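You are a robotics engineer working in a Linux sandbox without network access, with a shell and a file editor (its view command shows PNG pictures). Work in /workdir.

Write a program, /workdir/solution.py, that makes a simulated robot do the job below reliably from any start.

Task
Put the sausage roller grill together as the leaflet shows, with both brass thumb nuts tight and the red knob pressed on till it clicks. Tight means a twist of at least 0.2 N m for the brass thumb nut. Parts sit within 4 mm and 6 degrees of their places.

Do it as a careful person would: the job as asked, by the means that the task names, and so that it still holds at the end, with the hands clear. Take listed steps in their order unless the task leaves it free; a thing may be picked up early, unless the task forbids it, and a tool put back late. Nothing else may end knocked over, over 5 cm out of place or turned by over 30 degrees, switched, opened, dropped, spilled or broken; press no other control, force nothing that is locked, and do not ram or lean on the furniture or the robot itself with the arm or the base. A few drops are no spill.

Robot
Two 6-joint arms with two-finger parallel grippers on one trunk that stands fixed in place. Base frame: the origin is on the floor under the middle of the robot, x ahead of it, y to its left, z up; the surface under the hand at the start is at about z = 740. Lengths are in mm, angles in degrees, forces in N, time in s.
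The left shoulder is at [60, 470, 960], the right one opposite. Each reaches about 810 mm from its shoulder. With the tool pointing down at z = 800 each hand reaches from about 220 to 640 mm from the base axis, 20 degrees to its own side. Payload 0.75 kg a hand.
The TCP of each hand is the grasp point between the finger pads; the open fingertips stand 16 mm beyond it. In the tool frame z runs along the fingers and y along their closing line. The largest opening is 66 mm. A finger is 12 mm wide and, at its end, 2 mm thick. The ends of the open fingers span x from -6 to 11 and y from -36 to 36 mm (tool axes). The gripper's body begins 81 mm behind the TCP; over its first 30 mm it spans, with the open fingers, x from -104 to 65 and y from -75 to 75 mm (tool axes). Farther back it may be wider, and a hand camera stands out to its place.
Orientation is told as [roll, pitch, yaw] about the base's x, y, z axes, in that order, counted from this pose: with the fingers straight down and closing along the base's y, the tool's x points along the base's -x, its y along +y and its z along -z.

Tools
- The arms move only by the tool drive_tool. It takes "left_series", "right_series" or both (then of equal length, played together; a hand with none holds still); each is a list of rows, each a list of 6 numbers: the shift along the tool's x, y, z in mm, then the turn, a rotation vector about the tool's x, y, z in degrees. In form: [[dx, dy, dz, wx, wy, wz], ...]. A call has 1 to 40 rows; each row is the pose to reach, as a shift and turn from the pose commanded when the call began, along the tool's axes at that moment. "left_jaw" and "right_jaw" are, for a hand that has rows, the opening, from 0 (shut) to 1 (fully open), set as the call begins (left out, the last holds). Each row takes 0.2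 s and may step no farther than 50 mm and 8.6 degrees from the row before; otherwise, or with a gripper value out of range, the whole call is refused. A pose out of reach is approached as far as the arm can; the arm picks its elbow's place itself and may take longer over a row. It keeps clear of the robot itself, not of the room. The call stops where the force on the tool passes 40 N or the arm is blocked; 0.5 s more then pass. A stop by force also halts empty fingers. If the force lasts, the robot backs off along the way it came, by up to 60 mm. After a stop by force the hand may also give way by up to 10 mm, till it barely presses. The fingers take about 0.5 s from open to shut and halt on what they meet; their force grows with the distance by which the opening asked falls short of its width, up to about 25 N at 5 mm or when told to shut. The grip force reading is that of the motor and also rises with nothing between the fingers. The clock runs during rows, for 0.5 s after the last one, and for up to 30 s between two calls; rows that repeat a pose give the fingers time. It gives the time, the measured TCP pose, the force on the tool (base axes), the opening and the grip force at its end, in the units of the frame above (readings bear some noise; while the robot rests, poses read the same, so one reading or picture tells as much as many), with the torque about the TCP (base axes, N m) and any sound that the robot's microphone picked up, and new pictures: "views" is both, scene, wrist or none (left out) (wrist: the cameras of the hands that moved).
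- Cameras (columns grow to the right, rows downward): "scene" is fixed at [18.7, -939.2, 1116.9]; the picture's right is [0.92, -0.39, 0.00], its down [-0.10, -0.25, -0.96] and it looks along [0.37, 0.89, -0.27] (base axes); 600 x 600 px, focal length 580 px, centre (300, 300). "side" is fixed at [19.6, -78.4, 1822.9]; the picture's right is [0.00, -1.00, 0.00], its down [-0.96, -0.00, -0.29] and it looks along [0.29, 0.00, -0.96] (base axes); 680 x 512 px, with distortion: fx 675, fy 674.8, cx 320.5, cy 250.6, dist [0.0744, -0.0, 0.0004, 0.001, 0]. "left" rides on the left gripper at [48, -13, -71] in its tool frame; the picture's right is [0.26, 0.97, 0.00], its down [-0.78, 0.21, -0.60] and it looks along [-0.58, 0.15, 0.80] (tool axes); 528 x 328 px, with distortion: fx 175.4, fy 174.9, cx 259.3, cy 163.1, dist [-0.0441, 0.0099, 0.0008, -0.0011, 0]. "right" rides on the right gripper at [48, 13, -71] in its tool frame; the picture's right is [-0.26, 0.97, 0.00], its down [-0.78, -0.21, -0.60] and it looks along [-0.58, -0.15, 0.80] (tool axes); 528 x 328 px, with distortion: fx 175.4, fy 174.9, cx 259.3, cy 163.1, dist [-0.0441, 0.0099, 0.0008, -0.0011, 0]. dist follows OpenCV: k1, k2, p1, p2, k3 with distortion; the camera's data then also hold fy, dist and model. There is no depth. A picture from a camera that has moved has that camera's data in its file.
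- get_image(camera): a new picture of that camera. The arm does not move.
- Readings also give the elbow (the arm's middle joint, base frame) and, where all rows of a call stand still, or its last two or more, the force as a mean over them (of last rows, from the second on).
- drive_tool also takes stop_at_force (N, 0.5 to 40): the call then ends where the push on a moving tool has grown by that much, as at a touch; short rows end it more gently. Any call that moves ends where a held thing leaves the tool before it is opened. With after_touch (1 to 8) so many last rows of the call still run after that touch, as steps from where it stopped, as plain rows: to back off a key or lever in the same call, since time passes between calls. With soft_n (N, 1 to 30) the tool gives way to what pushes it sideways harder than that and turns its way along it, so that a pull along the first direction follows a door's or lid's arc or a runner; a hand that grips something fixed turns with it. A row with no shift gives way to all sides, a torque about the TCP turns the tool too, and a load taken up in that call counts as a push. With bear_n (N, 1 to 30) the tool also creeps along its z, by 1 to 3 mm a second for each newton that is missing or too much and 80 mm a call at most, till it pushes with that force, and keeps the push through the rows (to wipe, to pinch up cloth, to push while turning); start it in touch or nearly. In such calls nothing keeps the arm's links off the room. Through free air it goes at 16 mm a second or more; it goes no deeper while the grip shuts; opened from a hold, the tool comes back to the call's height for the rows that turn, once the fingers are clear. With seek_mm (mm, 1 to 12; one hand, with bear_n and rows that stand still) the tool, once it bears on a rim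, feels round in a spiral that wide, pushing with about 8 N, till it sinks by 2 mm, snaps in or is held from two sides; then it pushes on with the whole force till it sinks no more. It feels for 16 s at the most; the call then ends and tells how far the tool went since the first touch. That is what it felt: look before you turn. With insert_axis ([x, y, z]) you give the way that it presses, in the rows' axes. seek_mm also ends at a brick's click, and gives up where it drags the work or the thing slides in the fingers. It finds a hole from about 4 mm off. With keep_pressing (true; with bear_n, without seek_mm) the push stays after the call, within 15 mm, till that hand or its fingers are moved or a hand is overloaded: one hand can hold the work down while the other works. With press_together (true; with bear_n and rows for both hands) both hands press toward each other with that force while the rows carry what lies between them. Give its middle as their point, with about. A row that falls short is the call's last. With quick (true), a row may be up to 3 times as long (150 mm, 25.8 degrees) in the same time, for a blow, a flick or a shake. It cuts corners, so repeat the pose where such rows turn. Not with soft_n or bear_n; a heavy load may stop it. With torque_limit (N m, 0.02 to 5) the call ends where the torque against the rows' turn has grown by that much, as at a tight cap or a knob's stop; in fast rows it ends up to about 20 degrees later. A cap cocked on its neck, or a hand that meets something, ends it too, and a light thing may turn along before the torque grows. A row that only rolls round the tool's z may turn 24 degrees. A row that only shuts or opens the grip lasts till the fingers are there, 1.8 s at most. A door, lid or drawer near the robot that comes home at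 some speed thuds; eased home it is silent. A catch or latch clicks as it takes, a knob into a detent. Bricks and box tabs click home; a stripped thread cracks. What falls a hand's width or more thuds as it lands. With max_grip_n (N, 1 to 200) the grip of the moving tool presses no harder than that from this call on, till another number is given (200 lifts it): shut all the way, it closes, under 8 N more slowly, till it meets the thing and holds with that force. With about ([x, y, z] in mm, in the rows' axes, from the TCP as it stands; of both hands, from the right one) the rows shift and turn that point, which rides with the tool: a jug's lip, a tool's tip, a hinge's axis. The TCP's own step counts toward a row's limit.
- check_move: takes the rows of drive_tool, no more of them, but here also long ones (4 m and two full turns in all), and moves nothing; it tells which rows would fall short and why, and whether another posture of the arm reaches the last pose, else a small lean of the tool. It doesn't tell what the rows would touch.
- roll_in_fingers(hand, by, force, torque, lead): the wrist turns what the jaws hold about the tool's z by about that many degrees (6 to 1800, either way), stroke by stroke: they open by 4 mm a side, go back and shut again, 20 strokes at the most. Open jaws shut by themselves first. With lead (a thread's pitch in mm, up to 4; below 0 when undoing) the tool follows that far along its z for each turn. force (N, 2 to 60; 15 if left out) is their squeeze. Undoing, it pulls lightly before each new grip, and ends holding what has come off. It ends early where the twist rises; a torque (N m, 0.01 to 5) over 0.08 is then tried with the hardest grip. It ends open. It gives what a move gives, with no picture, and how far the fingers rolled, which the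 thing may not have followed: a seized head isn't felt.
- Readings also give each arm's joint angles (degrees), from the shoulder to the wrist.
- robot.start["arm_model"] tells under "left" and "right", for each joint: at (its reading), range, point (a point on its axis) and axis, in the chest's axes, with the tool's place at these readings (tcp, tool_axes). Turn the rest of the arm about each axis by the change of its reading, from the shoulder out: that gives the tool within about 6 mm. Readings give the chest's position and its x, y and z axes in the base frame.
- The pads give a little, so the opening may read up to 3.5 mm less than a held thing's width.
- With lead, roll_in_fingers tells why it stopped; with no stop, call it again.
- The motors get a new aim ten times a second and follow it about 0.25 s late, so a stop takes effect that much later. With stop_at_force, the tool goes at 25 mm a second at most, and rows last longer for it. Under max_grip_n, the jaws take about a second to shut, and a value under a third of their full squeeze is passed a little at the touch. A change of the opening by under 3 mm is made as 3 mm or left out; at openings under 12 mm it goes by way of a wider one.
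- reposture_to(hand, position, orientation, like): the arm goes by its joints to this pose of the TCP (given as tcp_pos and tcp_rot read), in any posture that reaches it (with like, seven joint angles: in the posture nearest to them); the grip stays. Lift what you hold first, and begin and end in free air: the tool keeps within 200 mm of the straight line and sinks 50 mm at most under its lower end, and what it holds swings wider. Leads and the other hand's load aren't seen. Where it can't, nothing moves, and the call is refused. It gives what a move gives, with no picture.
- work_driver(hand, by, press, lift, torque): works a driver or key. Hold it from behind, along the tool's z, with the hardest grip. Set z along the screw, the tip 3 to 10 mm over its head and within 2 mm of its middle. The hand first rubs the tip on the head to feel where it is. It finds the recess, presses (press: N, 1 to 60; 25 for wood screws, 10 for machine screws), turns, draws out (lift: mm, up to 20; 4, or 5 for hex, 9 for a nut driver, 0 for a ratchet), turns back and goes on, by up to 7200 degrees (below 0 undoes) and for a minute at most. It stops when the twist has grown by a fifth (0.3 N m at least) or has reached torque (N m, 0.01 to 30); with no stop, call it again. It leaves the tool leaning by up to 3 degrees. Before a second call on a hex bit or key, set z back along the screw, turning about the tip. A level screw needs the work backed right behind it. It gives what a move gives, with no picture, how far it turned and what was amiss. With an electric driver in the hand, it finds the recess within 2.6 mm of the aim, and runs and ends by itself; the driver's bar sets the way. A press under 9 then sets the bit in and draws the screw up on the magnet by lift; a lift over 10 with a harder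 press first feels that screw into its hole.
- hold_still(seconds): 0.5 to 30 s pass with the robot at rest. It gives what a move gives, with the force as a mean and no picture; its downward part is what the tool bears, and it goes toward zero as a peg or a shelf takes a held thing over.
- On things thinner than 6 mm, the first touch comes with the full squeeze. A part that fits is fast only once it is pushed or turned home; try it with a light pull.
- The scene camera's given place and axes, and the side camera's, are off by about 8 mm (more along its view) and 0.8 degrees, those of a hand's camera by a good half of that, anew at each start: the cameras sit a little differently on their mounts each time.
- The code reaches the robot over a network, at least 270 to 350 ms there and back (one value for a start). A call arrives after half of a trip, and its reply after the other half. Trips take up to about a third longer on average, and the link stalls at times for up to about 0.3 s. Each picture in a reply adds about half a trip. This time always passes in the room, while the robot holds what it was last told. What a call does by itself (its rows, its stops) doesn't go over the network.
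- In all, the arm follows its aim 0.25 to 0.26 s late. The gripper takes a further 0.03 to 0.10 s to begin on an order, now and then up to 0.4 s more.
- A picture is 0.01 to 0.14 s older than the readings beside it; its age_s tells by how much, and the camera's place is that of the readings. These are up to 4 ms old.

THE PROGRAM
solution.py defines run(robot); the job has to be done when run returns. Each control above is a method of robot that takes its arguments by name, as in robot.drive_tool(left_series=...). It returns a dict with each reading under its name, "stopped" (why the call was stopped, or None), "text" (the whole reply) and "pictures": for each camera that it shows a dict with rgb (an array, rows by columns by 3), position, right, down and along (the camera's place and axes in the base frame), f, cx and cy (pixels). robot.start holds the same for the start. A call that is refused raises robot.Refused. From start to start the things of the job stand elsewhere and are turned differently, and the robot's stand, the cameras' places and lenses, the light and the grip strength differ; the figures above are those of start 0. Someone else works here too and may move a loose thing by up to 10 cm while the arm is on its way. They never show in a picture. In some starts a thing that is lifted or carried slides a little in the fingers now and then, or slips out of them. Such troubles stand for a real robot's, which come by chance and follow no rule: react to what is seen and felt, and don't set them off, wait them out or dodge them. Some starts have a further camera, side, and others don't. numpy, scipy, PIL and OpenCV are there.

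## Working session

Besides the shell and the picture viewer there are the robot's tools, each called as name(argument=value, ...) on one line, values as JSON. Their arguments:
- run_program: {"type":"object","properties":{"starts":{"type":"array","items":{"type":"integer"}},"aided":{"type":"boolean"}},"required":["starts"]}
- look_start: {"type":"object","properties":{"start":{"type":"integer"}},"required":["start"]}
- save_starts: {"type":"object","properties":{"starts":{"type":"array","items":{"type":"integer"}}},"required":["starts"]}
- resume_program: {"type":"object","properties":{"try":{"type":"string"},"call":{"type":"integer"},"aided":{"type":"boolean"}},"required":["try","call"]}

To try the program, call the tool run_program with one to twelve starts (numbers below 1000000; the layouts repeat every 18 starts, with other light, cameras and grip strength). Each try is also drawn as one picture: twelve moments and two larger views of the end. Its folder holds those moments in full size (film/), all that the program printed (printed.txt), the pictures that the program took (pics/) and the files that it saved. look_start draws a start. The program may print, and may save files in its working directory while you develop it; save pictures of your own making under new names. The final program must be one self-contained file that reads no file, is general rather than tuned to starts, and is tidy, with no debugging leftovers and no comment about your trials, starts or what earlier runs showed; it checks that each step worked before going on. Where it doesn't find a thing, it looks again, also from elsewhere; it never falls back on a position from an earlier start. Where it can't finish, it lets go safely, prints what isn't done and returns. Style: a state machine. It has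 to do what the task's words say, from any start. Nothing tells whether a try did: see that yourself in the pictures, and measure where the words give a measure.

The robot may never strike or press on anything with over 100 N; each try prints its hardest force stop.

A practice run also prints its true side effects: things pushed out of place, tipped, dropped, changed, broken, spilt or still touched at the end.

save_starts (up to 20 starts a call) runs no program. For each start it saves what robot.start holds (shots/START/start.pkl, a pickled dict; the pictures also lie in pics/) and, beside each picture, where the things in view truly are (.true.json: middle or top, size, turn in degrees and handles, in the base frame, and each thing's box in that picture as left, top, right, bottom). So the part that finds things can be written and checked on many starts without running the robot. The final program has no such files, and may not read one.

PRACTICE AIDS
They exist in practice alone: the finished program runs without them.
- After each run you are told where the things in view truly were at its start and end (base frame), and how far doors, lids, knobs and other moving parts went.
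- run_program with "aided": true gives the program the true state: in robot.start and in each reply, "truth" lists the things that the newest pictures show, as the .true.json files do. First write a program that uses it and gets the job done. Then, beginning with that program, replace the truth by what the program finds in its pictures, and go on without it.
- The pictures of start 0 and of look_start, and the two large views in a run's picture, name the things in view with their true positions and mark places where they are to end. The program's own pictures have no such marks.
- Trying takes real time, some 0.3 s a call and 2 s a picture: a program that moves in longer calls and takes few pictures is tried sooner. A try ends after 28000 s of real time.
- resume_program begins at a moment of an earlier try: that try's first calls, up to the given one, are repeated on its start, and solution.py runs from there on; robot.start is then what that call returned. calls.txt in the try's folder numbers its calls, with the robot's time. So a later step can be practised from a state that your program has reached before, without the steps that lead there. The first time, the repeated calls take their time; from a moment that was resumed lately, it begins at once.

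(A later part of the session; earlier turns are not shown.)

```bash
cd /workdir; cat src/k_machine.py src/i_handling.py
```

```text
# ---------------------------------------------------------------- the state machine

# A step of the leaflet: the part's seat on the body, the (cost, shift) pairs at which it may be let go,
# and how far from its seat, along the body's axes, a part may be that only needs pushing or turning home.
Step = collections.namedtuple("Step", "name kind seat releases slack")
PAN_SEAT, KNOB_SEAT = frame((-1, BAY_MIDDLE, BAY_FLOOR)), frame((*SPINDLE[:2], 61.5))
SEATED, MOST_TRIES = (3.0, 3.0, 2.8), 8


def leaflet(back_first):
    yield Step("the pan", "pan", PAN_SEAT, ((0, -1.5 * X), (1.5, -10 * X), (2.5, -42 * X)), (70, 5, 4))
    for number, x in enumerate(SLOTS[::-1] if back_first else SLOTS, 1):
        yield Step(f"roller {number}", "roller", frame((x, BAY_MIDDLE, SLOT_BOTTOM + PIN_RADIUS)), ((0, 0 * X),), SEATED)
    for number, y in enumerate(WALLS, 1):
        yield Step(f"bar {number}", "bar", frame((0, y, WALL_TOP)), ((0, 0 * X),), SEATED)
    for number, y in enumerate(WALLS, 1):
        yield Step(f"nut {number}", "nut", frame((-STUD_X, y, WALL_TOP + BAR_HEIGHT)), ((0, THREAD * Z),), (2.5, 2.5, 10.5))
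    yield Step("the knob", "knob", KNOB_SEAT, ((0, 1.5 * Z), (2, 7.5 * Z)), (2.5, 2.5, 10))


class Assembly(Fitter):
    """Each state is a method that gives the next state."""

    def __init__(self, robot):
        super().__init__(robot)
        self.refused, self.steps, self.fitted = robot.Refused, list(leaflet(True)), []
        self.thing, self.stance, self.trouble = None, None, None
        self.tries, self.detours = 0, 0

    @property
    def step(self):
        return self.steps[0]

    def run(self):
        state = self.take_stock
        while state:
            log('==', state.__name__, self.steps[:1] and self.step.name, self.left.reply['t'], 'call', self.left.robot.n)
            try:
                state = state()
            except (Trouble, self.refused) as trouble:
                print(f"Trouble in {state.__name__}: {trouble}")
                log(f"TROUBLE in {state.__name__}: {trouble}")
                self.trouble, self.tries = trouble, self.tries + 1
                self.failures += [self.attempt] if self.attempt else []
                self.attempt = None
                save(self.left.robot, f'trouble{self.left.robot.n}', self)
                state = self.recover if self.tries < MOST_TRIES else self.withdraw if self.tries < MOST_TRIES + 3 else self.report

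    def take_stock(self):
        self.survey()
        self.steps = list(leaflet(self.body.pose[:2, 0] @ (1, 0.5) > 0))
        if ONLY: self.steps = [s for s in self.steps if s.name in ONLY or s.kind in ONLY]
        return self.choose

    def choose(self):
        """Takes on the next step, with the nearest part that can be brought to its place."""
        self.thing, self.attempt, self.failures, self.tries, self.detours = None, None, [], 0, 0
        if self.steps: save(self.left.robot, self.step.name.replace(' ', ''), self)
        return self.fetch if self.steps else self.inspect

    def fetch(self):
        fit, seat = FITS[self.step.kind], self.body.pose @ self.step.seat
        loose = [thing for thing in self.world.all(self.step.kind) if thing not in self.fitted]
        goals = [(cost, self.body.pose @ shifted(self.step.seat, shift)) for cost, shift in self.step.releases]
        for self.thing in sorted(loose, key=lambda thing: (thing is not self.thing, norm(thing.position - seat[:3, 3]))):
            if not self.thing.known:
                self.locate(self.thing)
            plan = Planner(self, self.thing).plan(goals, fit.lift, fit.spare, 3 + 8 * self.detours)
            if plan and (plan[-1] or self.detours < MOST_TRIES):
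                break
        else:
            raise Trouble(f"no way was found to bring {self.step.name} to its place")
        pick, *changes, place = plan
        log('plan', [(s.arm.name[0], round(angle_between((s.place @ s.grip.pose)[:3, 2], -Z)), s.grip.pose[:3, 3].round().tolist()) for s in plan if s])
        self.stance = place and place._replace(place=inverse(self.body.pose) @ place.place)
        self.pick(self.thing, pick)
        if not place:
            self.detours += 1
            self.put_down(self.thing, *changes)
            return self.fetch
        if changes:
            self.hand_over(self.thing, *changes)
        return self.fit

    def fit(self):
        thing = self.thing
        self.sounds.clear()
        seen = self.insert(thing, self.stance)
        log('  released', seen, self.misses(thing, self.stance.place).round(1).tolist())
        if not (seen and self.sits(thing, self.step.seat, self.step.slack)):
            self.confirm(thing, LIKELY_SEATED)
            log('  confirmed', self.misses(thing, self.stance.place).round(1).tolist())
            if not self.sits(thing, self.step.seat, self.step.slack):
                raise Trouble(f"{self.step.name} is not in its place")
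        save(self.left.robot, self.step.name.replace(' ', '') + 'in', self)
        return self.fasten

    def fasten(self):
        thing, seat = self.thing, self.step.seat
        if thing.kind == "pan" and not self.sits(thing, seat, (2.5, 5, 4)):
            self.slide_home(thing, seat)
        if thing.kind == "nut" and not self.screw(thing, seat):
            raise Trouble(f"{self.step.name} did not get tight")
        if thing.kind == "knob" and not self.press(thing):
            raise Trouble("the knob did not click")
        return self.check

    def check(self):
        thing, seat = self.thing, self.step.seat
        if not self.sits(thing, seat, SEATED):
            self.confirm(thing, LIKELY_SEATED)
        log('  checked', (thing.local[:3, 3] - seat[:3, 3]).round(1))
        if not self.sits(thing, seat, SEATED):
            raise Trouble(f"{self.step.name} is not home")
        print(f"Done: {self.steps.pop(0).name}")
        self.fitted.append(thing)
        return self.choose

    def inspect(self):
        """Nothing holds the pan, so at the end it is seen to once more."""
        (pan,) = self.world.all("pan")
        self.confirm(self.body)
        if self.world.track(self.looker, pan, LIKELY_SEATED) and not self.sits(pan, PAN_SEAT, SEATED):
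            self.slide_home(pan, PAN_SEAT)
        log('  inspected', self.misses(pan, PAN_SEAT).round(1).tolist())
        return self.withdraw

    def free_hands(self):
        """Gets both hands clear, and puts down what one still carries."""
        for arm in self.arms:
            load = self.load(arm)
            if load and (isinstance(self.trouble, Dropped) or arm.opening < arm.gripped - 5):
                self.world.attach(load, None)
                load.known = False
        for arm in sorted(self.arms, key=lambda arm: bool(self.load(arm))):
            self.back_off(arm)
            load = self.load(arm)
            if load:
                self.put_down(load, Planner(self, load).set_aside(arm))

    def recover(self):
        """After a trouble: sees anew where the body and the part are, and goes on from there."""
        self.free_hands()
        if not all(thing.met for thing in self.world.things):
            return self.take_stock
        self.confirm(self.body)
        if not self.thing:
            return self.fetch if self.steps else self.withdraw
        if self.thing.holder is self.cradle:
            self.confirm(self.cradle)
        self.confirm(self.thing, LIKELY_SEATED if self.thing.holder is self.body else MAY_HAVE_MOVED)
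        if self.sits(self.thing, self.step.seat, self.step.slack):
            self.world.attach(self.thing, self.body)
            return self.fasten
        return self.fetch

    def withdraw(self):
        if self.steps:
            self.free_hands()
        for arm in self.arms:
            self.park(arm)
        return self.report

    def report(self):
        print("Not done: " + ", ".join(step.name for step in self.steps) if self.steps else "The grill is put together.")


def run(robot):
    Assembly(robot).run()


# ---------------------------------------------------------------- picking up, passing on and putting down

IN_HAND = np.array([1.0, 0.3, 1.0, 0.7, 2.0, 0.7])


class Handler(Cell):
    """Takes parts up, and changes the grip on them."""

    def close_in(self, thing, stance):
        """From the standoff: brings the open fingers round a part and shuts them on it."""
        arm, grip = stance.arm, stance.grip
        arm.move(*(thing.pose @ grip.pose @ frame(-back * Z) for back in (STANDOFF - 8, 14)), speed=0.5)
        if not self.look(arm, thing):
            raise Trouble(f"the {thing.kind} is no longer between the fingers")
        arm.move(thing.pose @ grip.pose, speed=0.15)
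        arm.settle(thing.pose @ grip.pose, within=(0.9, 0.9, 1.5))
        tool = inverse(thing.pose) @ arm.pose
        if norm((tool - grip.pose)[:3, 3]) > 4:
            raise Trouble(f"the fingers did not get to the {thing.kind}")
        arm.grip(0, rows=4)
        log('  gripped', thing.kind, arm.opening, difference(tool, grip.pose).round(1))
        if not -4 < arm.opening - grip.width < 2.5:
            raise Trouble(f"the grip on the {thing.kind} missed")
        closing, arm.gripped = grip.pose[:3, 1], arm.opening
        tool = frame(tool[:3, 3] - closing * (closing @ (tool - grip.pose)[:3, 3]), swing(tool[:3, 1], closing) @ tool[:3, :3])
        self.world.put(thing, inverse(tool), IN_HAND, arm)

    def pick(self, thing, stance):
        arm, grip = stance.arm, stance.grip
        thing.local = thing.local @ inverse(thing.pose) @ stance.place
        self.attempt = arm, stance.place @ grip.pose
        self.travel(arm, stance.place @ grip.pose @ frame(-STANDOFF * Z), jaw=gape(grip, PICK_SPARE))
        if not self.look(arm, thing, MAY_HAVE_MOVED):
            raise Trouble(f"the {thing.kind} has been moved")
        if self.clearance(arm, thing.pose @ grip.pose, gape(grip, PICK_SPARE), [thing]) < -2:
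            raise Trouble(f"there is no room for the fingers at the {thing.kind}")
        self.close_in(thing, stance)
        arm.move(shifted(arm.pose, PICK_LIFT * Z), speed=0.4)
        self.check_load(thing)

    def check_load(self, thing):
        """Sees how a part lies in the fingers by now."""
        arm = thing.holder
        if arm.opening < arm.gripped - 5:
            raise Dropped(f"the {thing.kind} is no longer in the fingers")
        if not self.look(arm, thing, MAY_HAVE_SLID):
            raise Trouble(f"the {thing.kind} has shifted in the fingers")

    def let_go(self, thing, opening, holder=None):
        """Opens the fingers, wider than asked where there is room, and draws them back."""
        arm = thing.holder
        self.world.attach(thing, holder)
        roomy = [wider for wider in opening + np.array([4, 9, 14]) if self.clearance(arm, arm.pose, wider, [thing]) > 2.5]
        arm.grip(max(roomy, default=opening))
        arm.move(arm.pose @ frame(-STANDOFF * Z), speed=0.5)

    def hand_over(self, thing, give, take):
        giver, taker = give.arm, take.arm
        held, wanted = give.place @ inverse(thing.local), take.place @ take.grip.pose
        self.travel(taker, shifted(wanted @ frame(-80 * Z), 90 * taker.side * Y), alone=True, jaw=take.grip.width + 24)
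        self.travel(giver, shifted(held, 70 * giver.side * Y), alone=True)
        giver.move(held)
        self.check_load(thing)
        thing.local = thing.local @ inverse(give.place) @ take.place
        if gap_between(giver.outfit(), taker.outfit(thing.pose @ take.grip.pose)) < 2:
            raise Trouble(f"the {thing.kind} has slid too far to be passed on")
        taker.move(thing.pose @ take.grip.pose @ frame(-80 * Z), thing.pose @ take.grip.pose @ frame(-STANDOFF * Z))
        if not self.look(taker, thing, MAY_HAVE_SLID):
            raise Trouble(f"the {thing.kind} was not seen in the other hand")
        self.close_in(thing, take)
        giver.grip(give.grip.width + 16)
        giver.move(giver.pose @ frame(-70 * Z), shifted(giver.pose @ frame(-80 * Z), 90 * giver.side * Y))
        self.check_load(thing)
        self.park(giver)

    def put_down(self, thing, stance):
        arm, tool = stance.arm, stance.place @ stance.grip.pose
        lowest = apply(tool @ thing.local, thing.shape.skin)[:, 2].min()
        self.travel(arm, shifted(tool, max(BOARD_TOP + 25 - lowest, 10) * Z))
        if self.look(arm, thing, MAY_HAVE_SLID) and norm(difference(tool @ thing.local, stance.place)[3:]) < 8:
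            tool = stance.place @ inverse(thing.local)
        if arm.move(shifted(tool, -1 * Z), speed=0.15, stop_at_force=25):
            arm.settle(tool, within=(1.5, 1.5, 1.5), tries=3)
        place = shifted(stance.place, (arm.pose - tool)[:3, 3] * (1, 1, 0))
        self.let_go(thing, gape(stance.grip, 12))
        self.world.put(thing, place, resting(2, 1.5))
        if not self.look(arm, thing, MAY_HAVE_MOVED):
            self.locate(thing)

    def back_off(self, arm):
        """Opens a hand that carries nothing, and draws it back from whatever it is at."""
        if not self.load(arm):
            if arm.opening > 5:
                arm.grip(min(arm.opening + 8, OPEN))
            arm.move(arm.pose @ frame(-STANDOFF * Z), speed=0.5)
```

```bash
cd /workdir; cat src/f_world.py src/g_cell.py
```

```text
# ---------------------------------------------------------------- what is known of the world

JOINT_DOUBT = [1.2, 0.8, 0.8, 3.5, 2.5, 3.0]
BASE_DOUBT = [4.0, 4.0, 2.5, 0.5, 0.5, 0.3]
SLACK_DOUBT = np.array([0.7, 0.7, 0.6, 0.25, 0.25, 0.15])
MOUNT_DOUBT = [3.0, 3.0, 3.0, 0.3, 0.3, 0.3]
TABLE_RIM = np.array([55.0, 140.0])
CHART_ORIGIN, CHART_CELLS, CELL = np.array([160.0, -720.0]), (160, 350), 4.0
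# For each kind: the inset of its probes and the yaws to try them at.
SEARCH = {"board": (14, range(-90, 90, 2)), "body": (6, range(-90, 90, 6)), "pan": (4, range(-180, 180, 4)),
          "cradle": (4, range(-90, 90, 3)), "roller": (3, range(-90, 90, 4)), "bar": (3, range(-90, 90, 3)),
          "nut": (3, (0,)), "knob": (3, (0,))}
# The ways of lying, as yaw and roll, and the slides along a long part, that the probes cannot tell apart.
ALIKE = {"body": [(yaw, 0) for yaw in range(0, 360, 15)], "bar": [(0, 0), (0, 90)],
         "nut": [(0, 0), (0, 180), *itertools.product(range(0, 360, 30), (56, 90))],
         "knob": [(0, 0), *itertools.product(range(0, 180, 30), (90,))]}
SLIDES = {"roller": np.outer((0, -9, 9, -18, 18), Y), "bar": np.outer((0, -9, 9), X)}


def resting(shift, yaw):
    """The doubt about a thing that lies flat."""
    return np.array([shift, shift, 0.3, 0.15, 0.15, yaw])


# How far a part may have moved, in steps; the share of its edges that has to fit; and what a further step has to add.
Doubt = collections.namedtuple("Doubt", "steps needed bias")
UNMOVED = Doubt([np.zeros(6)], 0.3, 0.0)
MAY_HAVE_MOVED = Doubt([resting(1.5, 1), resting(7, 5)], 0.42, 0.0)
LIKELY_UNMOVED = Doubt([resting(0.3, 0.1), resting(7, 5)], 0.33, 0.12)
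MAY_HAVE_SLID = Doubt([(1.0, 0, 1.0, 0.35, 2.0, 0.35), (5.0, 0, 5.0, 0.5, 8.0, 0.5)], 0.28, 0.0)
LIKELY_SEATED = Doubt([(0.5, 0.5, 0.4, 0.2, 0.2, 0.3), (4, 4, 8, 4, 4, 3)], 0.42, 0.1)


def carried(basis, start, end):
    """A twist about the point start, told about the point end."""
    return np.r_[basis[:3] + np.cross(basis[3:].T * RAD, end - start).T, basis[3:]]


def probes(things, inset):
    """Spots on top of some (shape, pose) pairs just inside their outline, and just outside it: x, y, z, material, sign."""
    eye = 1e5 * Z
    half = np.max([np.abs(apply(pose, shape.points)[:, :2]).max(0) for shape, pose in things], axis=0) + inset + 12
    grid = np.stack(np.meshgrid(*(np.arange(-h, h, 2.0) for h in half), [0], indexing="ij"), -1)[:, :, 0]
    depth, material, _ = (a.reshape(grid.shape[:2]) for a in cast_all(things, eye, unit(grid.reshape(-1, 3) - eye)))
    height, main = np.maximum(1e5 - depth, -20), np.bincount(material[material > 0]).argmax()
    inward, outward = (2 * cv2.distanceTransform(m.astype(np.uint8), cv2.DIST_L2, 3) for m in (material > 0, material == 0))
    groups = [(np.abs(inward - inset - 2) <= 2) & (material == main), (inward >= inset) & (material != main)]
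    groups = [np.c_[grid[g][:, :2], height[g], material[g], np.ones(g.sum())] for g in groups]
    ring, nearby = np.abs(outward - inset - 3) <= 2, cv2.dilate(height, np.ones((inset + 7, inset + 7)))
    groups.append(np.c_[grid[ring][:, :2], nearby[ring], np.tile([main, -1], (ring.sum(), 1))])
    shuffle = np.random.default_rng(0).permutation
    return np.concatenate([shuffle(group)[:count] for group, count in zip(groups, (60, 16, 60))])


class Thing:
    """A part, whose pose is kept in the frame of whatever holds it: an arm, another part or the room."""

    def __init__(self, kind, slot):
        self.kind, self.shape, self.slot = kind, SHAPES[kind], slot
        self.local, self.holder, self.known, self.met = np.eye(4), None, False, False
        self.agreement, self.seen, self.signs_of_tightness = 0.0, 0, 0

    @property
    def pose(self):
        return self.local if self.holder is None else self.holder.pose @ self.local

    @property
    def position(self):
        return self.pose[:3, 3]

    @property
    def middle(self):
        return apply(self.pose, (self.shape.low + self.shape.high) / 2)


class World:
    """A Kalman filter over the arms' errors and the parts' poses, fed with edges in the hands' pictures."""

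    def __init__(self, arms, kinds):
        self.arms = arms
        for index, arm in enumerate(arms):
            arm.slot = 24 * index
        self.things = [Thing(kind, 24 * len(arms) + 6 * index) for index, kind in enumerate(kinds)]
        doubts = np.r_[np.tile(np.r_[JOINT_DOUBT, BASE_DOUBT, SLACK_DOUBT, MOUNT_DOUBT], len(arms)), np.ones(6 * len(kinds))]
        self.covariance = np.diag(doubts ** 2)

    def all(self, kind):
        return [thing for thing in self.things if thing.kind == kind]

    def known(self):
        return [thing for thing in self.things if thing.known and getattr(thing.holder, "known", True)]

    def family(self, thing):
        """A part, and those that it carries."""
        return [thing] + [other for other in self.things if other.holder is thing and other.known]

    def basis(self, item):
        """The twist of a part or a tool, about its origin, for each number of the state."""
        basis = np.zeros((6, len(self.covariance)))
        if isinstance(item, Arm):
            pose, rates = forward(item.base, item.joints + item.offsets)
            basis[:, item.slot:item.slot + 18] = np.c_[rates, carried(np.eye(6), item.base[:3, 3], pose[:3, 3]), np.eye(6)]
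        elif item is not None:
            holder = np.eye(4) if item.holder is None else item.holder.pose
            basis = carried(self.basis(item.holder), holder[:3, 3], item.position)
            basis[:, item.slot:item.slot + 6] = np.kron(np.eye(2), holder[:3, :3])
        return basis

    def correct(self, step):
        for arm in self.arms:
            offsets, base, slack, mount = step[arm.slot:arm.slot + 24].reshape(4, 6)
            arm.offsets, arm.slack = arm.offsets + offsets, arm.slack + slack
            arm.base, arm.mount = nudged(arm.base, base), nudged(arm.mount, mount)
        for thing in self.things:
            thing.local = nudged(thing.local, step[thing.slot:thing.slot + 6])

    def snapshot(self):
        return self.covariance.copy(), [(item, dict(vars(item))) for item in (*self.arms, *self.things)]

    def restore(self, snapshot):
        self.covariance = snapshot[0].copy()
        for item, values in snapshot[1]:
            vars(item).update(values)

    def put(self, thing, pose, doubt, holder=None):
        """Starts afresh with a part's pose, given in the frame of its holder."""
        span = slice(thing.slot, thing.slot + 6)
        self.covariance[span], self.covariance[:, span] = 0, 0
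        thing.local, thing.holder, thing.known, thing.met = pose, holder, True, True
        self.loosen(thing, doubt)

    def loosen(self, thing, doubt):
        """Allows for a part having moved, along the axes of its holder."""
        span = slice(thing.slot, thing.slot + 6)
        self.covariance[span, span] += np.diag(np.square(doubt))

    def attach(self, thing, holder):
        """From now on the part moves with another holder."""
        pose, outer = thing.pose, np.eye(4) if holder is None else holder.pose
        relative = self.basis(thing) - carried(self.basis(holder), outer[:3, 3], pose[:3, 3])
        change = np.eye(len(self.covariance))
        change[thing.slot:thing.slot + 6] = np.kron(np.eye(2), outer[:3, :3].T) @ relative
        self.covariance = change @ self.covariance @ change.T
        thing.local, thing.holder = inverse(outer) @ pose, holder

    def age(self, arm):
        """What the joint offsets do not explain fades as the arm moves on."""
        moved = difference(arm.reading, arm.seen_from)
        keep = 0.96 * np.exp(-norm(moved[:3]) / 200 - norm(moved[3:]) / 120)
        span = slice(arm.slot + 12, arm.slot + 18)
        self.covariance[span] *= keep
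        self.covariance[:, span] *= keep
        self.covariance[span, span] += np.diag(SLACK_DOUBT ** 2 * (1 - keep ** 2))
        arm.slack, arm.seen_from = arm.slack * keep, arm.reading

    def scenery(self):
        """Shape, pose and owner of all that may be in view."""
        return ([(thing.shape, thing.pose, thing) for thing in self.known()]
                + [(shape, pose, arm) for arm in self.arms for shape, pose in arm.outfit()])

    def edges(self, arm, group):
        """The edges of some parts or fingers in the arm's picture, and how they shift with the state."""
        scene = [entry for entry in self.scenery() if entry[0] is not HAND or entry[2] is not arm]
        wanted = [i for i, (shape, _, owner) in enumerate(scene) if owner in group and shape is not HAND]
        edges = Edges(arm.picture, arm.camera, [entry[:2] for entry in scene], wanted)
        eye = carried(self.basis(arm), arm.pose[:3, 3], arm.camera[:3, 3])
        eye[:, arm.slot + 18:arm.slot + 24] = np.kron(np.eye(2), arm.pose[:3, :3])
        rates = -edges.jacobian(arm.camera[:3, 3]) @ eye
        for index in np.unique(edges.owner):
            owner, rows = scene[index][2], edges.owner == index
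            rates[rows] += edges.jacobian(owner.pose[:3, 3])[rows] @ self.basis(owner)
        edges.owners = np.array([entry[2] for entry in scene], object)[edges.owner]
        return edges, rates

    def match(self, arm, group, needed=0.3):
        """Fits a group to the arm's picture. Gives the fit's merit, or None and changes nothing."""
        before = self.snapshot()
        values, vectors = np.linalg.eigh(self.covariance)
        root = vectors * np.sqrt(np.maximum(values, 1e-10))
        moved, reach = np.zeros(len(root)), None
        for thing in group:
            thing.seen, thing.agreement = 0, 0.0
        while True:
            edges, rates = self.edges(arm, group)
            if len(rates) < 8:
                self.restore(before)
                return None
            rates = rates @ root
            first = reach is None
            reach = np.clip(2.5 * np.percentile(np.linalg.norm(rates, axis=1), 85) + 2, 4, 36) if first else max(4, reach / 3)
            strength, ways = np.linalg.eigh(rates.T @ rates / len(rates))
            ways = ways[:, strength > min(strength[-1] / 2, (0.4 if reach > 4 else 0.02) ** 2)]
            edges.search(arm.picture, reach)
            step, gained = edges.solve(rates @ ways, -moved @ ways, np.eye(ways.shape[1]), np.geomspace(reach / 3.5, 0.8, 8),
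                                       starts=int(min(120, reach ** 2 / 4)) if first and reach > 4 else 1)
            moved += ways @ step
            self.correct(root @ ways @ step)
            if reach <= 4:
                break
        worth = np.where(edges.telling, 1.0, 0.25)
        report = [(item, worth[edges.owners == item].sum(), (worth * edges.weight)[edges.owners == item].sum()) for item in group]
        fits = (worth @ edges.weight) / worth.sum() >= needed
        if fits:
            spread = root @ ways
            self.covariance -= spread @ (np.eye(len(gained)) - np.linalg.inv(np.eye(len(gained)) + gained)) @ spread.T
        else:
            self.restore(before)
        for item, seen, agreed in report:
            item.seen, item.agreement = seen, agreed / max(seen, 1e-6)
        self.last_edges = edges
        return worth @ (edges.weight - 0.4) - moved @ moved if fits else None

    def find_fingers(self, arm):
        """Finds how a camera sits on its mount from where its picture shows the fingers."""
        before, best = self.snapshot(), (0.0, None)
        for shift in itertools.product((-4, 0, 4), (-4, 0, 4), (-12, -6, 0, 6, 12)):
            arm.mount = arm.mount @ frame(shift)
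            if self.match(arm, [arm]) is not None and arm.agreement > best[0]:
                best = arm.agreement, self.snapshot()
            self.restore(before)
        self.restore(best[1] or before)
        log('  fingers', arm.name, round(best[0], 2), (arm.mount - dict(before[1])[arm]["mount"])[:3, 3].round(1))

    def observe(self, arm, but=None):
        """Works in what the arm's newest picture shows of its fingers, and of the known parts but one."""
        self.age(arm)
        if not any(thing.holder is arm for thing in self.things):
            self.match(arm, [arm])
        settled = [thing for thing in self.known() if not but or but not in (thing, thing.holder)]
        if settled:
            self.match(arm, settled)

    def track(self, arm, thing, doubt):
        """Fits a part that may have moved, and tells whether it was seen."""
        before, best = self.snapshot(), (-np.inf, None)
        for rank, step in enumerate(doubt.steps):
            self.loosen(thing, step)
            merit = self.match(arm, self.family(thing), doubt.needed)
            log(f'      track {thing.kind} {rank} {thing.agreement:.2f}/{thing.seen:.0f}', merit and round(merit, 1), difference(thing.local, dict(before[1])[thing]["local"]).round(1))
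            handicap = rank * (3.5 + doubt.bias * sum(member.seen for member in self.family(thing)))
            if merit is not None and merit - handicap > best[0]:
                best = merit - handicap, self.snapshot()
            self.restore(before)
        self.restore(best[1] or before)
        return best[1] is not None

    def candidates(self, arm, thing, count):
        """The places where the colours in the arm's picture suit a part best, as (x, y, yaw)."""
        picture, camera = arm.picture, arm.camera
        height, (inset, yaws) = BOARD_TOP + ROLLER_RADIUS * (thing.kind == "roller"), SEARCH[thing.kind]
        yaws = np.add(yaws, yaw_of(thing.pose))
        outline = [(other.shape, other.local) for other in self.family(thing)[1:]]
        if thing.kind != "cradle" or len(outline) < 3:
            outline.append((thing.shape, np.eye(4)))
        spots = probes(outline, inset)
        coarse = np.stack(np.meshgrid(np.arange(2, picture.width, 4), np.arange(2, picture.height, 4)), -1)
        scene = [(shape, pose) for shape, pose, owner in self.scenery() if owner is not thing and shape is not HAND]
        behind = cast_all(scene, camera[:3, 3], picture.rays(coarse.reshape(-1, 2)) @ camera[:3, :3].T)[1]

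        @functools.cache
        def votes(material):
            telling = (behind == BLUE) | ((behind == NOTHING) & (material != STEEL))
            telling = cv2.resize(telling.reshape(coarse.shape[:2]).astype(np.float32), (picture.width, picture.height))
            return np.where(picture.looks_like(material), telling, -telling)

        cells = CHART_ORIGIN + CELL * np.indices(CHART_CELLS).reshape(2, -1).T
        pad = int(np.linalg.norm(spots[:, :2], axis=1).max() / CELL) + 2

        @functools.cache
        def chart(material, z):
            local = apply(inverse(camera), np.c_[cells, np.full(len(cells), z)])
            pixels = picture.project(local)
            layer = picture.read(votes(material), pixels.reshape(*CHART_CELLS, 2))
            return np.pad(layer * (picture.shows(pixels) & (local[:, 2] > 0)).reshape(CHART_CELLS), pad)

        @functools.cache
        def evidence(material, z, sign):
            return chart(material, z) if sign > 0 else -np.minimum(chart(material, z), chart(material, BOARD_TOP))

        scores = np.zeros((len(yaws), *CHART_CELLS), np.float32)
        for score, yaw in zip(scores, yaws):
            corners = np.rint(spots[:, :3] @ turn(yaw * Z).T / CELL).astype(int) + pad
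            for (i, j, _), (_, _, z, material, sign) in zip(corners, spots):
                layer = evidence(int(material), height + 6 * round(z / 6), sign)
                score += layer[i:i + CHART_CELLS[0], j:j + CHART_CELLS[1]] / len(spots)
        best, found = scores.max(0), []
        board = self.all("board")[0]
        if board.known:
            beyond = np.abs(apply(inverse(board.pose), np.c_[cells, 0 * cells[:, 0]])[:, :2]) - BOARD_HALF
            best[(beyond > (0 if thing.kind in ("body", "cradle") else TABLE_RIM)).any(1).reshape(CHART_CELLS)] = -1
        for _ in range(count):
            i, j = np.unravel_index(cv2.blur(best, (3, 3)).argmax(), CHART_CELLS)
            found.append((float(best[i, j]), *(CHART_ORIGIN + CELL * np.array([i, j])), yaws[scores[:, i, j].argmax()]))
            best[max(i - 5, 0):i + 6, max(j - 5, 0):j + 6] = -1
        return found

    def lying(self, kind, x, y, rotation):
        """The pose of a part that lies on the board or the table with its middle over a spot."""
        shape, (board,), (cradle,) = SHAPES[kind], self.all("board"), self.all("cradle")
        if kind in ("board", "body", "pan", "cradle"):
            return frame((x, y, BOARD_TOP), rotation)
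        if kind == "roller" and cradle.known and cradle.shape.gap_to_box(apply(inverse(cradle.pose), (x, y, BOARD_TOP))) < 2:
            return frame((x, y, BOARD_TOP + CRADLE_HEIGHT), rotation)
        on_board = (np.abs(apply(inverse(board.pose), (x, y, 0))[:2]) < BOARD_HALF).all()
        middle = rotation @ (shape.low + shape.high) / 2
        height = (BOARD_TOP if on_board else TABLE_TOP) - (shape.skin @ rotation[2]).min()
        return frame((x - middle[0], y - middle[1], height), rotation)

    def choose(self, arm, thing, guesses, needed):
        """Tries several (pose, doubt) pairs for a part, and keeps the one that fits the arm's picture best."""
        thing.known = False
        before, best = self.snapshot(), (-np.inf, None)
        others = [(other.shape, other.pose) for other in self.known() if other.kind != "board"]
        for pose, doubt in guesses:
            self.put(thing, pose, doubt)
            merit = self.match(arm, self.family(thing), needed)
            if merit is not None and merit > best[0] and gap_between([(thing.shape, thing.pose)], others) > -2.5:
                best = merit, self.snapshot()
            self.restore(before)
        self.restore(best[1] or before)
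        return thing.known

    def guesses(self, kind, x, y, yaw):
        for (extra, roll), slide in itertools.product(ALIKE.get(kind, [(0, 0)]), SLIDES.get(kind, [0 * X])):
            doubt = resting(20, 6) if kind in ("board", "body") else resting(3 + SEARCH[kind][0], 3)
            if kind in ("nut", "knob") and roll % 180:
                doubt[2:] = 1, 3, 3, 12
            rotation = turn((yaw + extra) * Z) @ turn(roll * X)
            yield self.lying(kind, *((x, y) + (rotation @ slide)[:2]), rotation), doubt

    def find(self, arm, thing):
        """Looks for a part anywhere in the arm's picture."""
        thing.known = False
        found = self.candidates(arm, thing, 3)
        least, needed = 0.3 if thing.kind in ("board", "body") else 0.45, 0.47 if thing.kind in ("body", "cradle") else 0.56
        spots = [spot for score, *spot in found if score > max(least, found[0][0] - 0.15)]
        return self.choose(arm, thing, [guess for spot in spots for guess in self.guesses(thing.kind, *spot)], needed)


# ---------------------------------------------------------------- looking and travelling

KINDS = ["board", "cradle", "body", "pan", "bar", "bar", "knob", "nut", "nut"] + ["roller"] * 5
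TRAVEL_FLOOR = BOARD_TOP + 165
CLOSE_LOOK = {"body": 320, "cradle": 360, "pan": 320, "roller": 280, "bar": 300, "nut": 170, "knob": 190}
IN_CRADLE = (0.5, 2, 0.3, 0.3, 0.3, 0.5)
SIGHT = unit([-0.19, 0, 1])
VIEW_SPOTS = [(-20, 0), (-20, 280), (-50, -330), (-140, -110), (90, -380), (-140, 140), (-150, -440), (100, -140), (100, 140),
              (-150, 420), (30, -530), (100, 420)]


class Cell:
    """Both arms in the world that they know."""

    def __init__(self, robot):
        self.sounds = []
        self.left, self.right = self.arms = Arm(robot, "left", self.sounds), Arm(robot, "right", self.sounds)
        self.left.partner, self.right.partner = self.right, self.left
        self.world, self.looker, self.attempt, self.failures = World(self.arms, KINDS), None, None, []
        self.board, self.cradle, self.body = (self.world.all(kind)[0] for kind in ("board", "cradle", "body"))
        for arm in self.arms:
            self.world.find_fingers(arm)

    def load(self, arm):
        return next((thing for thing in self.world.things if thing.holder is arm), None)

    def clearance(self, arm, pose, opening, ignore=()):
        """The least gap that the hand would leave to the things around it."""
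        others = [(thing.shape, thing.pose) for thing in self.world.known() if thing not in ignore and thing.holder is not arm]
        return gap_between(arm.outfit(pose, opening), others + [(ROOM, self.board.pose)] * self.board.known)

    def travel(self, arm, pose, alone=False, **options):
        """Goes up, over everything on the board, and down to a pose."""
        def raised(pose):
            load = [(thing.shape, pose @ thing.local) for thing in self.world.things if thing.holder is arm]
            lowest = min(apply(place, shape.skin)[:, 2].min() for shape, place in arm.outfit(pose) + load)
            return shifted(pose, max(0.0, TRAVEL_FLOOR - lowest) * Z)

        if not alone and norm((arm.partner.pose - pose)[:2, 3]) < 340:
            self.park(arm.partner)
        way = [arm.begin()]
        for goal, straight in ((raised(arm.pose), True), (raised(pose), False), (pose, True)):
            if norm(difference(goal, arm.placed(way[-1]))) > 0.5:
                leg = arm.route(way[-1], goal, straight)
                way += leg if straight else [np.clip(arm.solve(raised(arm.placed(joints))), *JOINT_RANGE.T) for joints in leg]
        arm.follow(way[1:], **options)

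    def park(self, arm):
        pose = frame((330, 420 * arm.side, 1040), pointing(-15 * arm.side))
        if norm((arm.pose - pose)[:3, 3]) > 40:
            self.travel(arm, pose, alone=True)

    def viewpoint(self, arm, target, distance):
        """A pose, as steep as may be, from which a target shows clear of the fingers."""
        away = target - arm.shoulder[:3, 3]
        ways = sorted(itertools.product(range(-4, 57, 4), (1, 0.85, 0.7)), key=lambda way: way[0] - 100 * way[1])
        for tilt, share in ways:
            rotation = pointing(-15 * arm.side, tilt, np.arctan2(away[1], away[0]) / RAD)
            pose = frame(target - rotation @ (share * distance * SIGHT + arm.mount[:3, 3]), rotation)
            if arm.margin(pose) > 8 and self.clearance(arm, pose, OPEN) > 15:
                return pose
        return None

    def look(self, arm, thing=None, doubt=UNMOVED):
        """Takes a picture, and tells whether a part that may have moved was seen in it."""
        self.looker = arm
        arm.take_picture()
        self.world.observe(arm, thing)
        for t in self.world.known():  # DEV
            if thing not in (t, t.holder) and t.seen > 25 and t.agreement < 0.33: log(f'      ODD {t.kind} {t.agreement:.2f}/{t.seen:.0f}')
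        return thing is None or self.world.track(arm, thing, doubt)

    def mind(self, thing):
        """Follows the body or the cradle where it no longer fits the newest picture."""
        if thing.seen > 40 and thing.agreement < 0.45:
            if not self.world.track(self.looker, thing, LIKELY_UNMOVED) or thing.agreement < 0.24:
                raise Trouble(f"the {thing.kind} has been moved")

    def view(self, target, distance, *sought):
        """Looks at a place from above with the free hand that is nearer, and tells whether that worked."""
        for arm in sorted(self.arms, key=lambda arm: norm(arm.shoulder[:3, 3] - target) + 30 * arm.side):
            pose = None if self.load(arm) else self.viewpoint(arm, target, distance)
            if pose is not None:
                self.travel(arm, pose, jaw=OPEN)
                return self.look(arm, *sought)
        return False

    def find_board(self):
        """Has each hand in turn look over the whole board, which shows how its arm is set."""
        for arm in (self.right, self.left):
            for x, y, tilt in itertools.product((260, 320), (170, 280, 60), (6, 13)):
                self.travel(arm, frame((x, y * arm.side, 1100), pointing(-15 * arm.side, tilt)), jaw=OPEN)
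                if self.board.known:
                    if self.look(arm, self.board, UNMOVED._replace(needed=0.58)):
                        break
                elif self.look(arm) and self.world.find(arm, self.board):
                    break
            else:
                raise Trouble("the board was not found")

    def spot(self, thing):
        """Looks for a part in the newest picture, and makes sure of it from right above."""
        if not self.world.find(self.looker, thing):
            return False
        thing.known = False
        log('    spotted', thing.kind, thing.middle.round(), f'{thing.agreement:.2f}/{thing.seen:.0f}')
        return self.view(thing.middle, CLOSE_LOOK[thing.kind]) and self.world.find(self.looker, thing)

    def locate(self, thing):
        """Looks for a part all over the board, beginning where it was last."""
        spots = [apply(self.board.pose, (x, y, 0)) for x, y in VIEW_SPOTS]
        if thing.met:
            last = np.r_[thing.middle[:2], BOARD_TOP]
            spots = [last] + sorted(spots, key=lambda spot: norm(spot - last))
        thing.known, thing.local, thing.holder = False, thing.pose, None
        fresh = norm(difference(self.looker.reading, self.looker.seen_from)) < 1
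        if fresh and thing is not self.body and self.spot(thing):
            return
        for distance, spot in itertools.product((370, 260), spots):
            if self.view(spot, distance) and self.spot(thing):
                return
        raise Trouble(f"the {thing.kind} was not found")

    def confirm(self, thing, doubt=MAY_HAVE_MOVED):
        """Sees whether a part is still about where it was, and looks for it if not."""
        if not (thing.known and self.view(thing.middle, CLOSE_LOOK[thing.kind], thing, doubt._replace(needed=0.45))):
            self.locate(thing)

    def survey(self):
        self.find_board()
        for roller, seat in zip(self.world.all("roller"), SEATS):
            self.world.put(roller, seat, IN_CRADLE, self.cradle)
        for thing in self.world.things:
            if not thing.known:
                self.locate(thing)
                log('  located', thing.kind, thing.middle.round(), round(yaw_of(thing.pose)), round(angle_between(thing.pose[:3, 2], Z)), f'{thing.agreement:.2f}/{thing.seen:.0f}')
```

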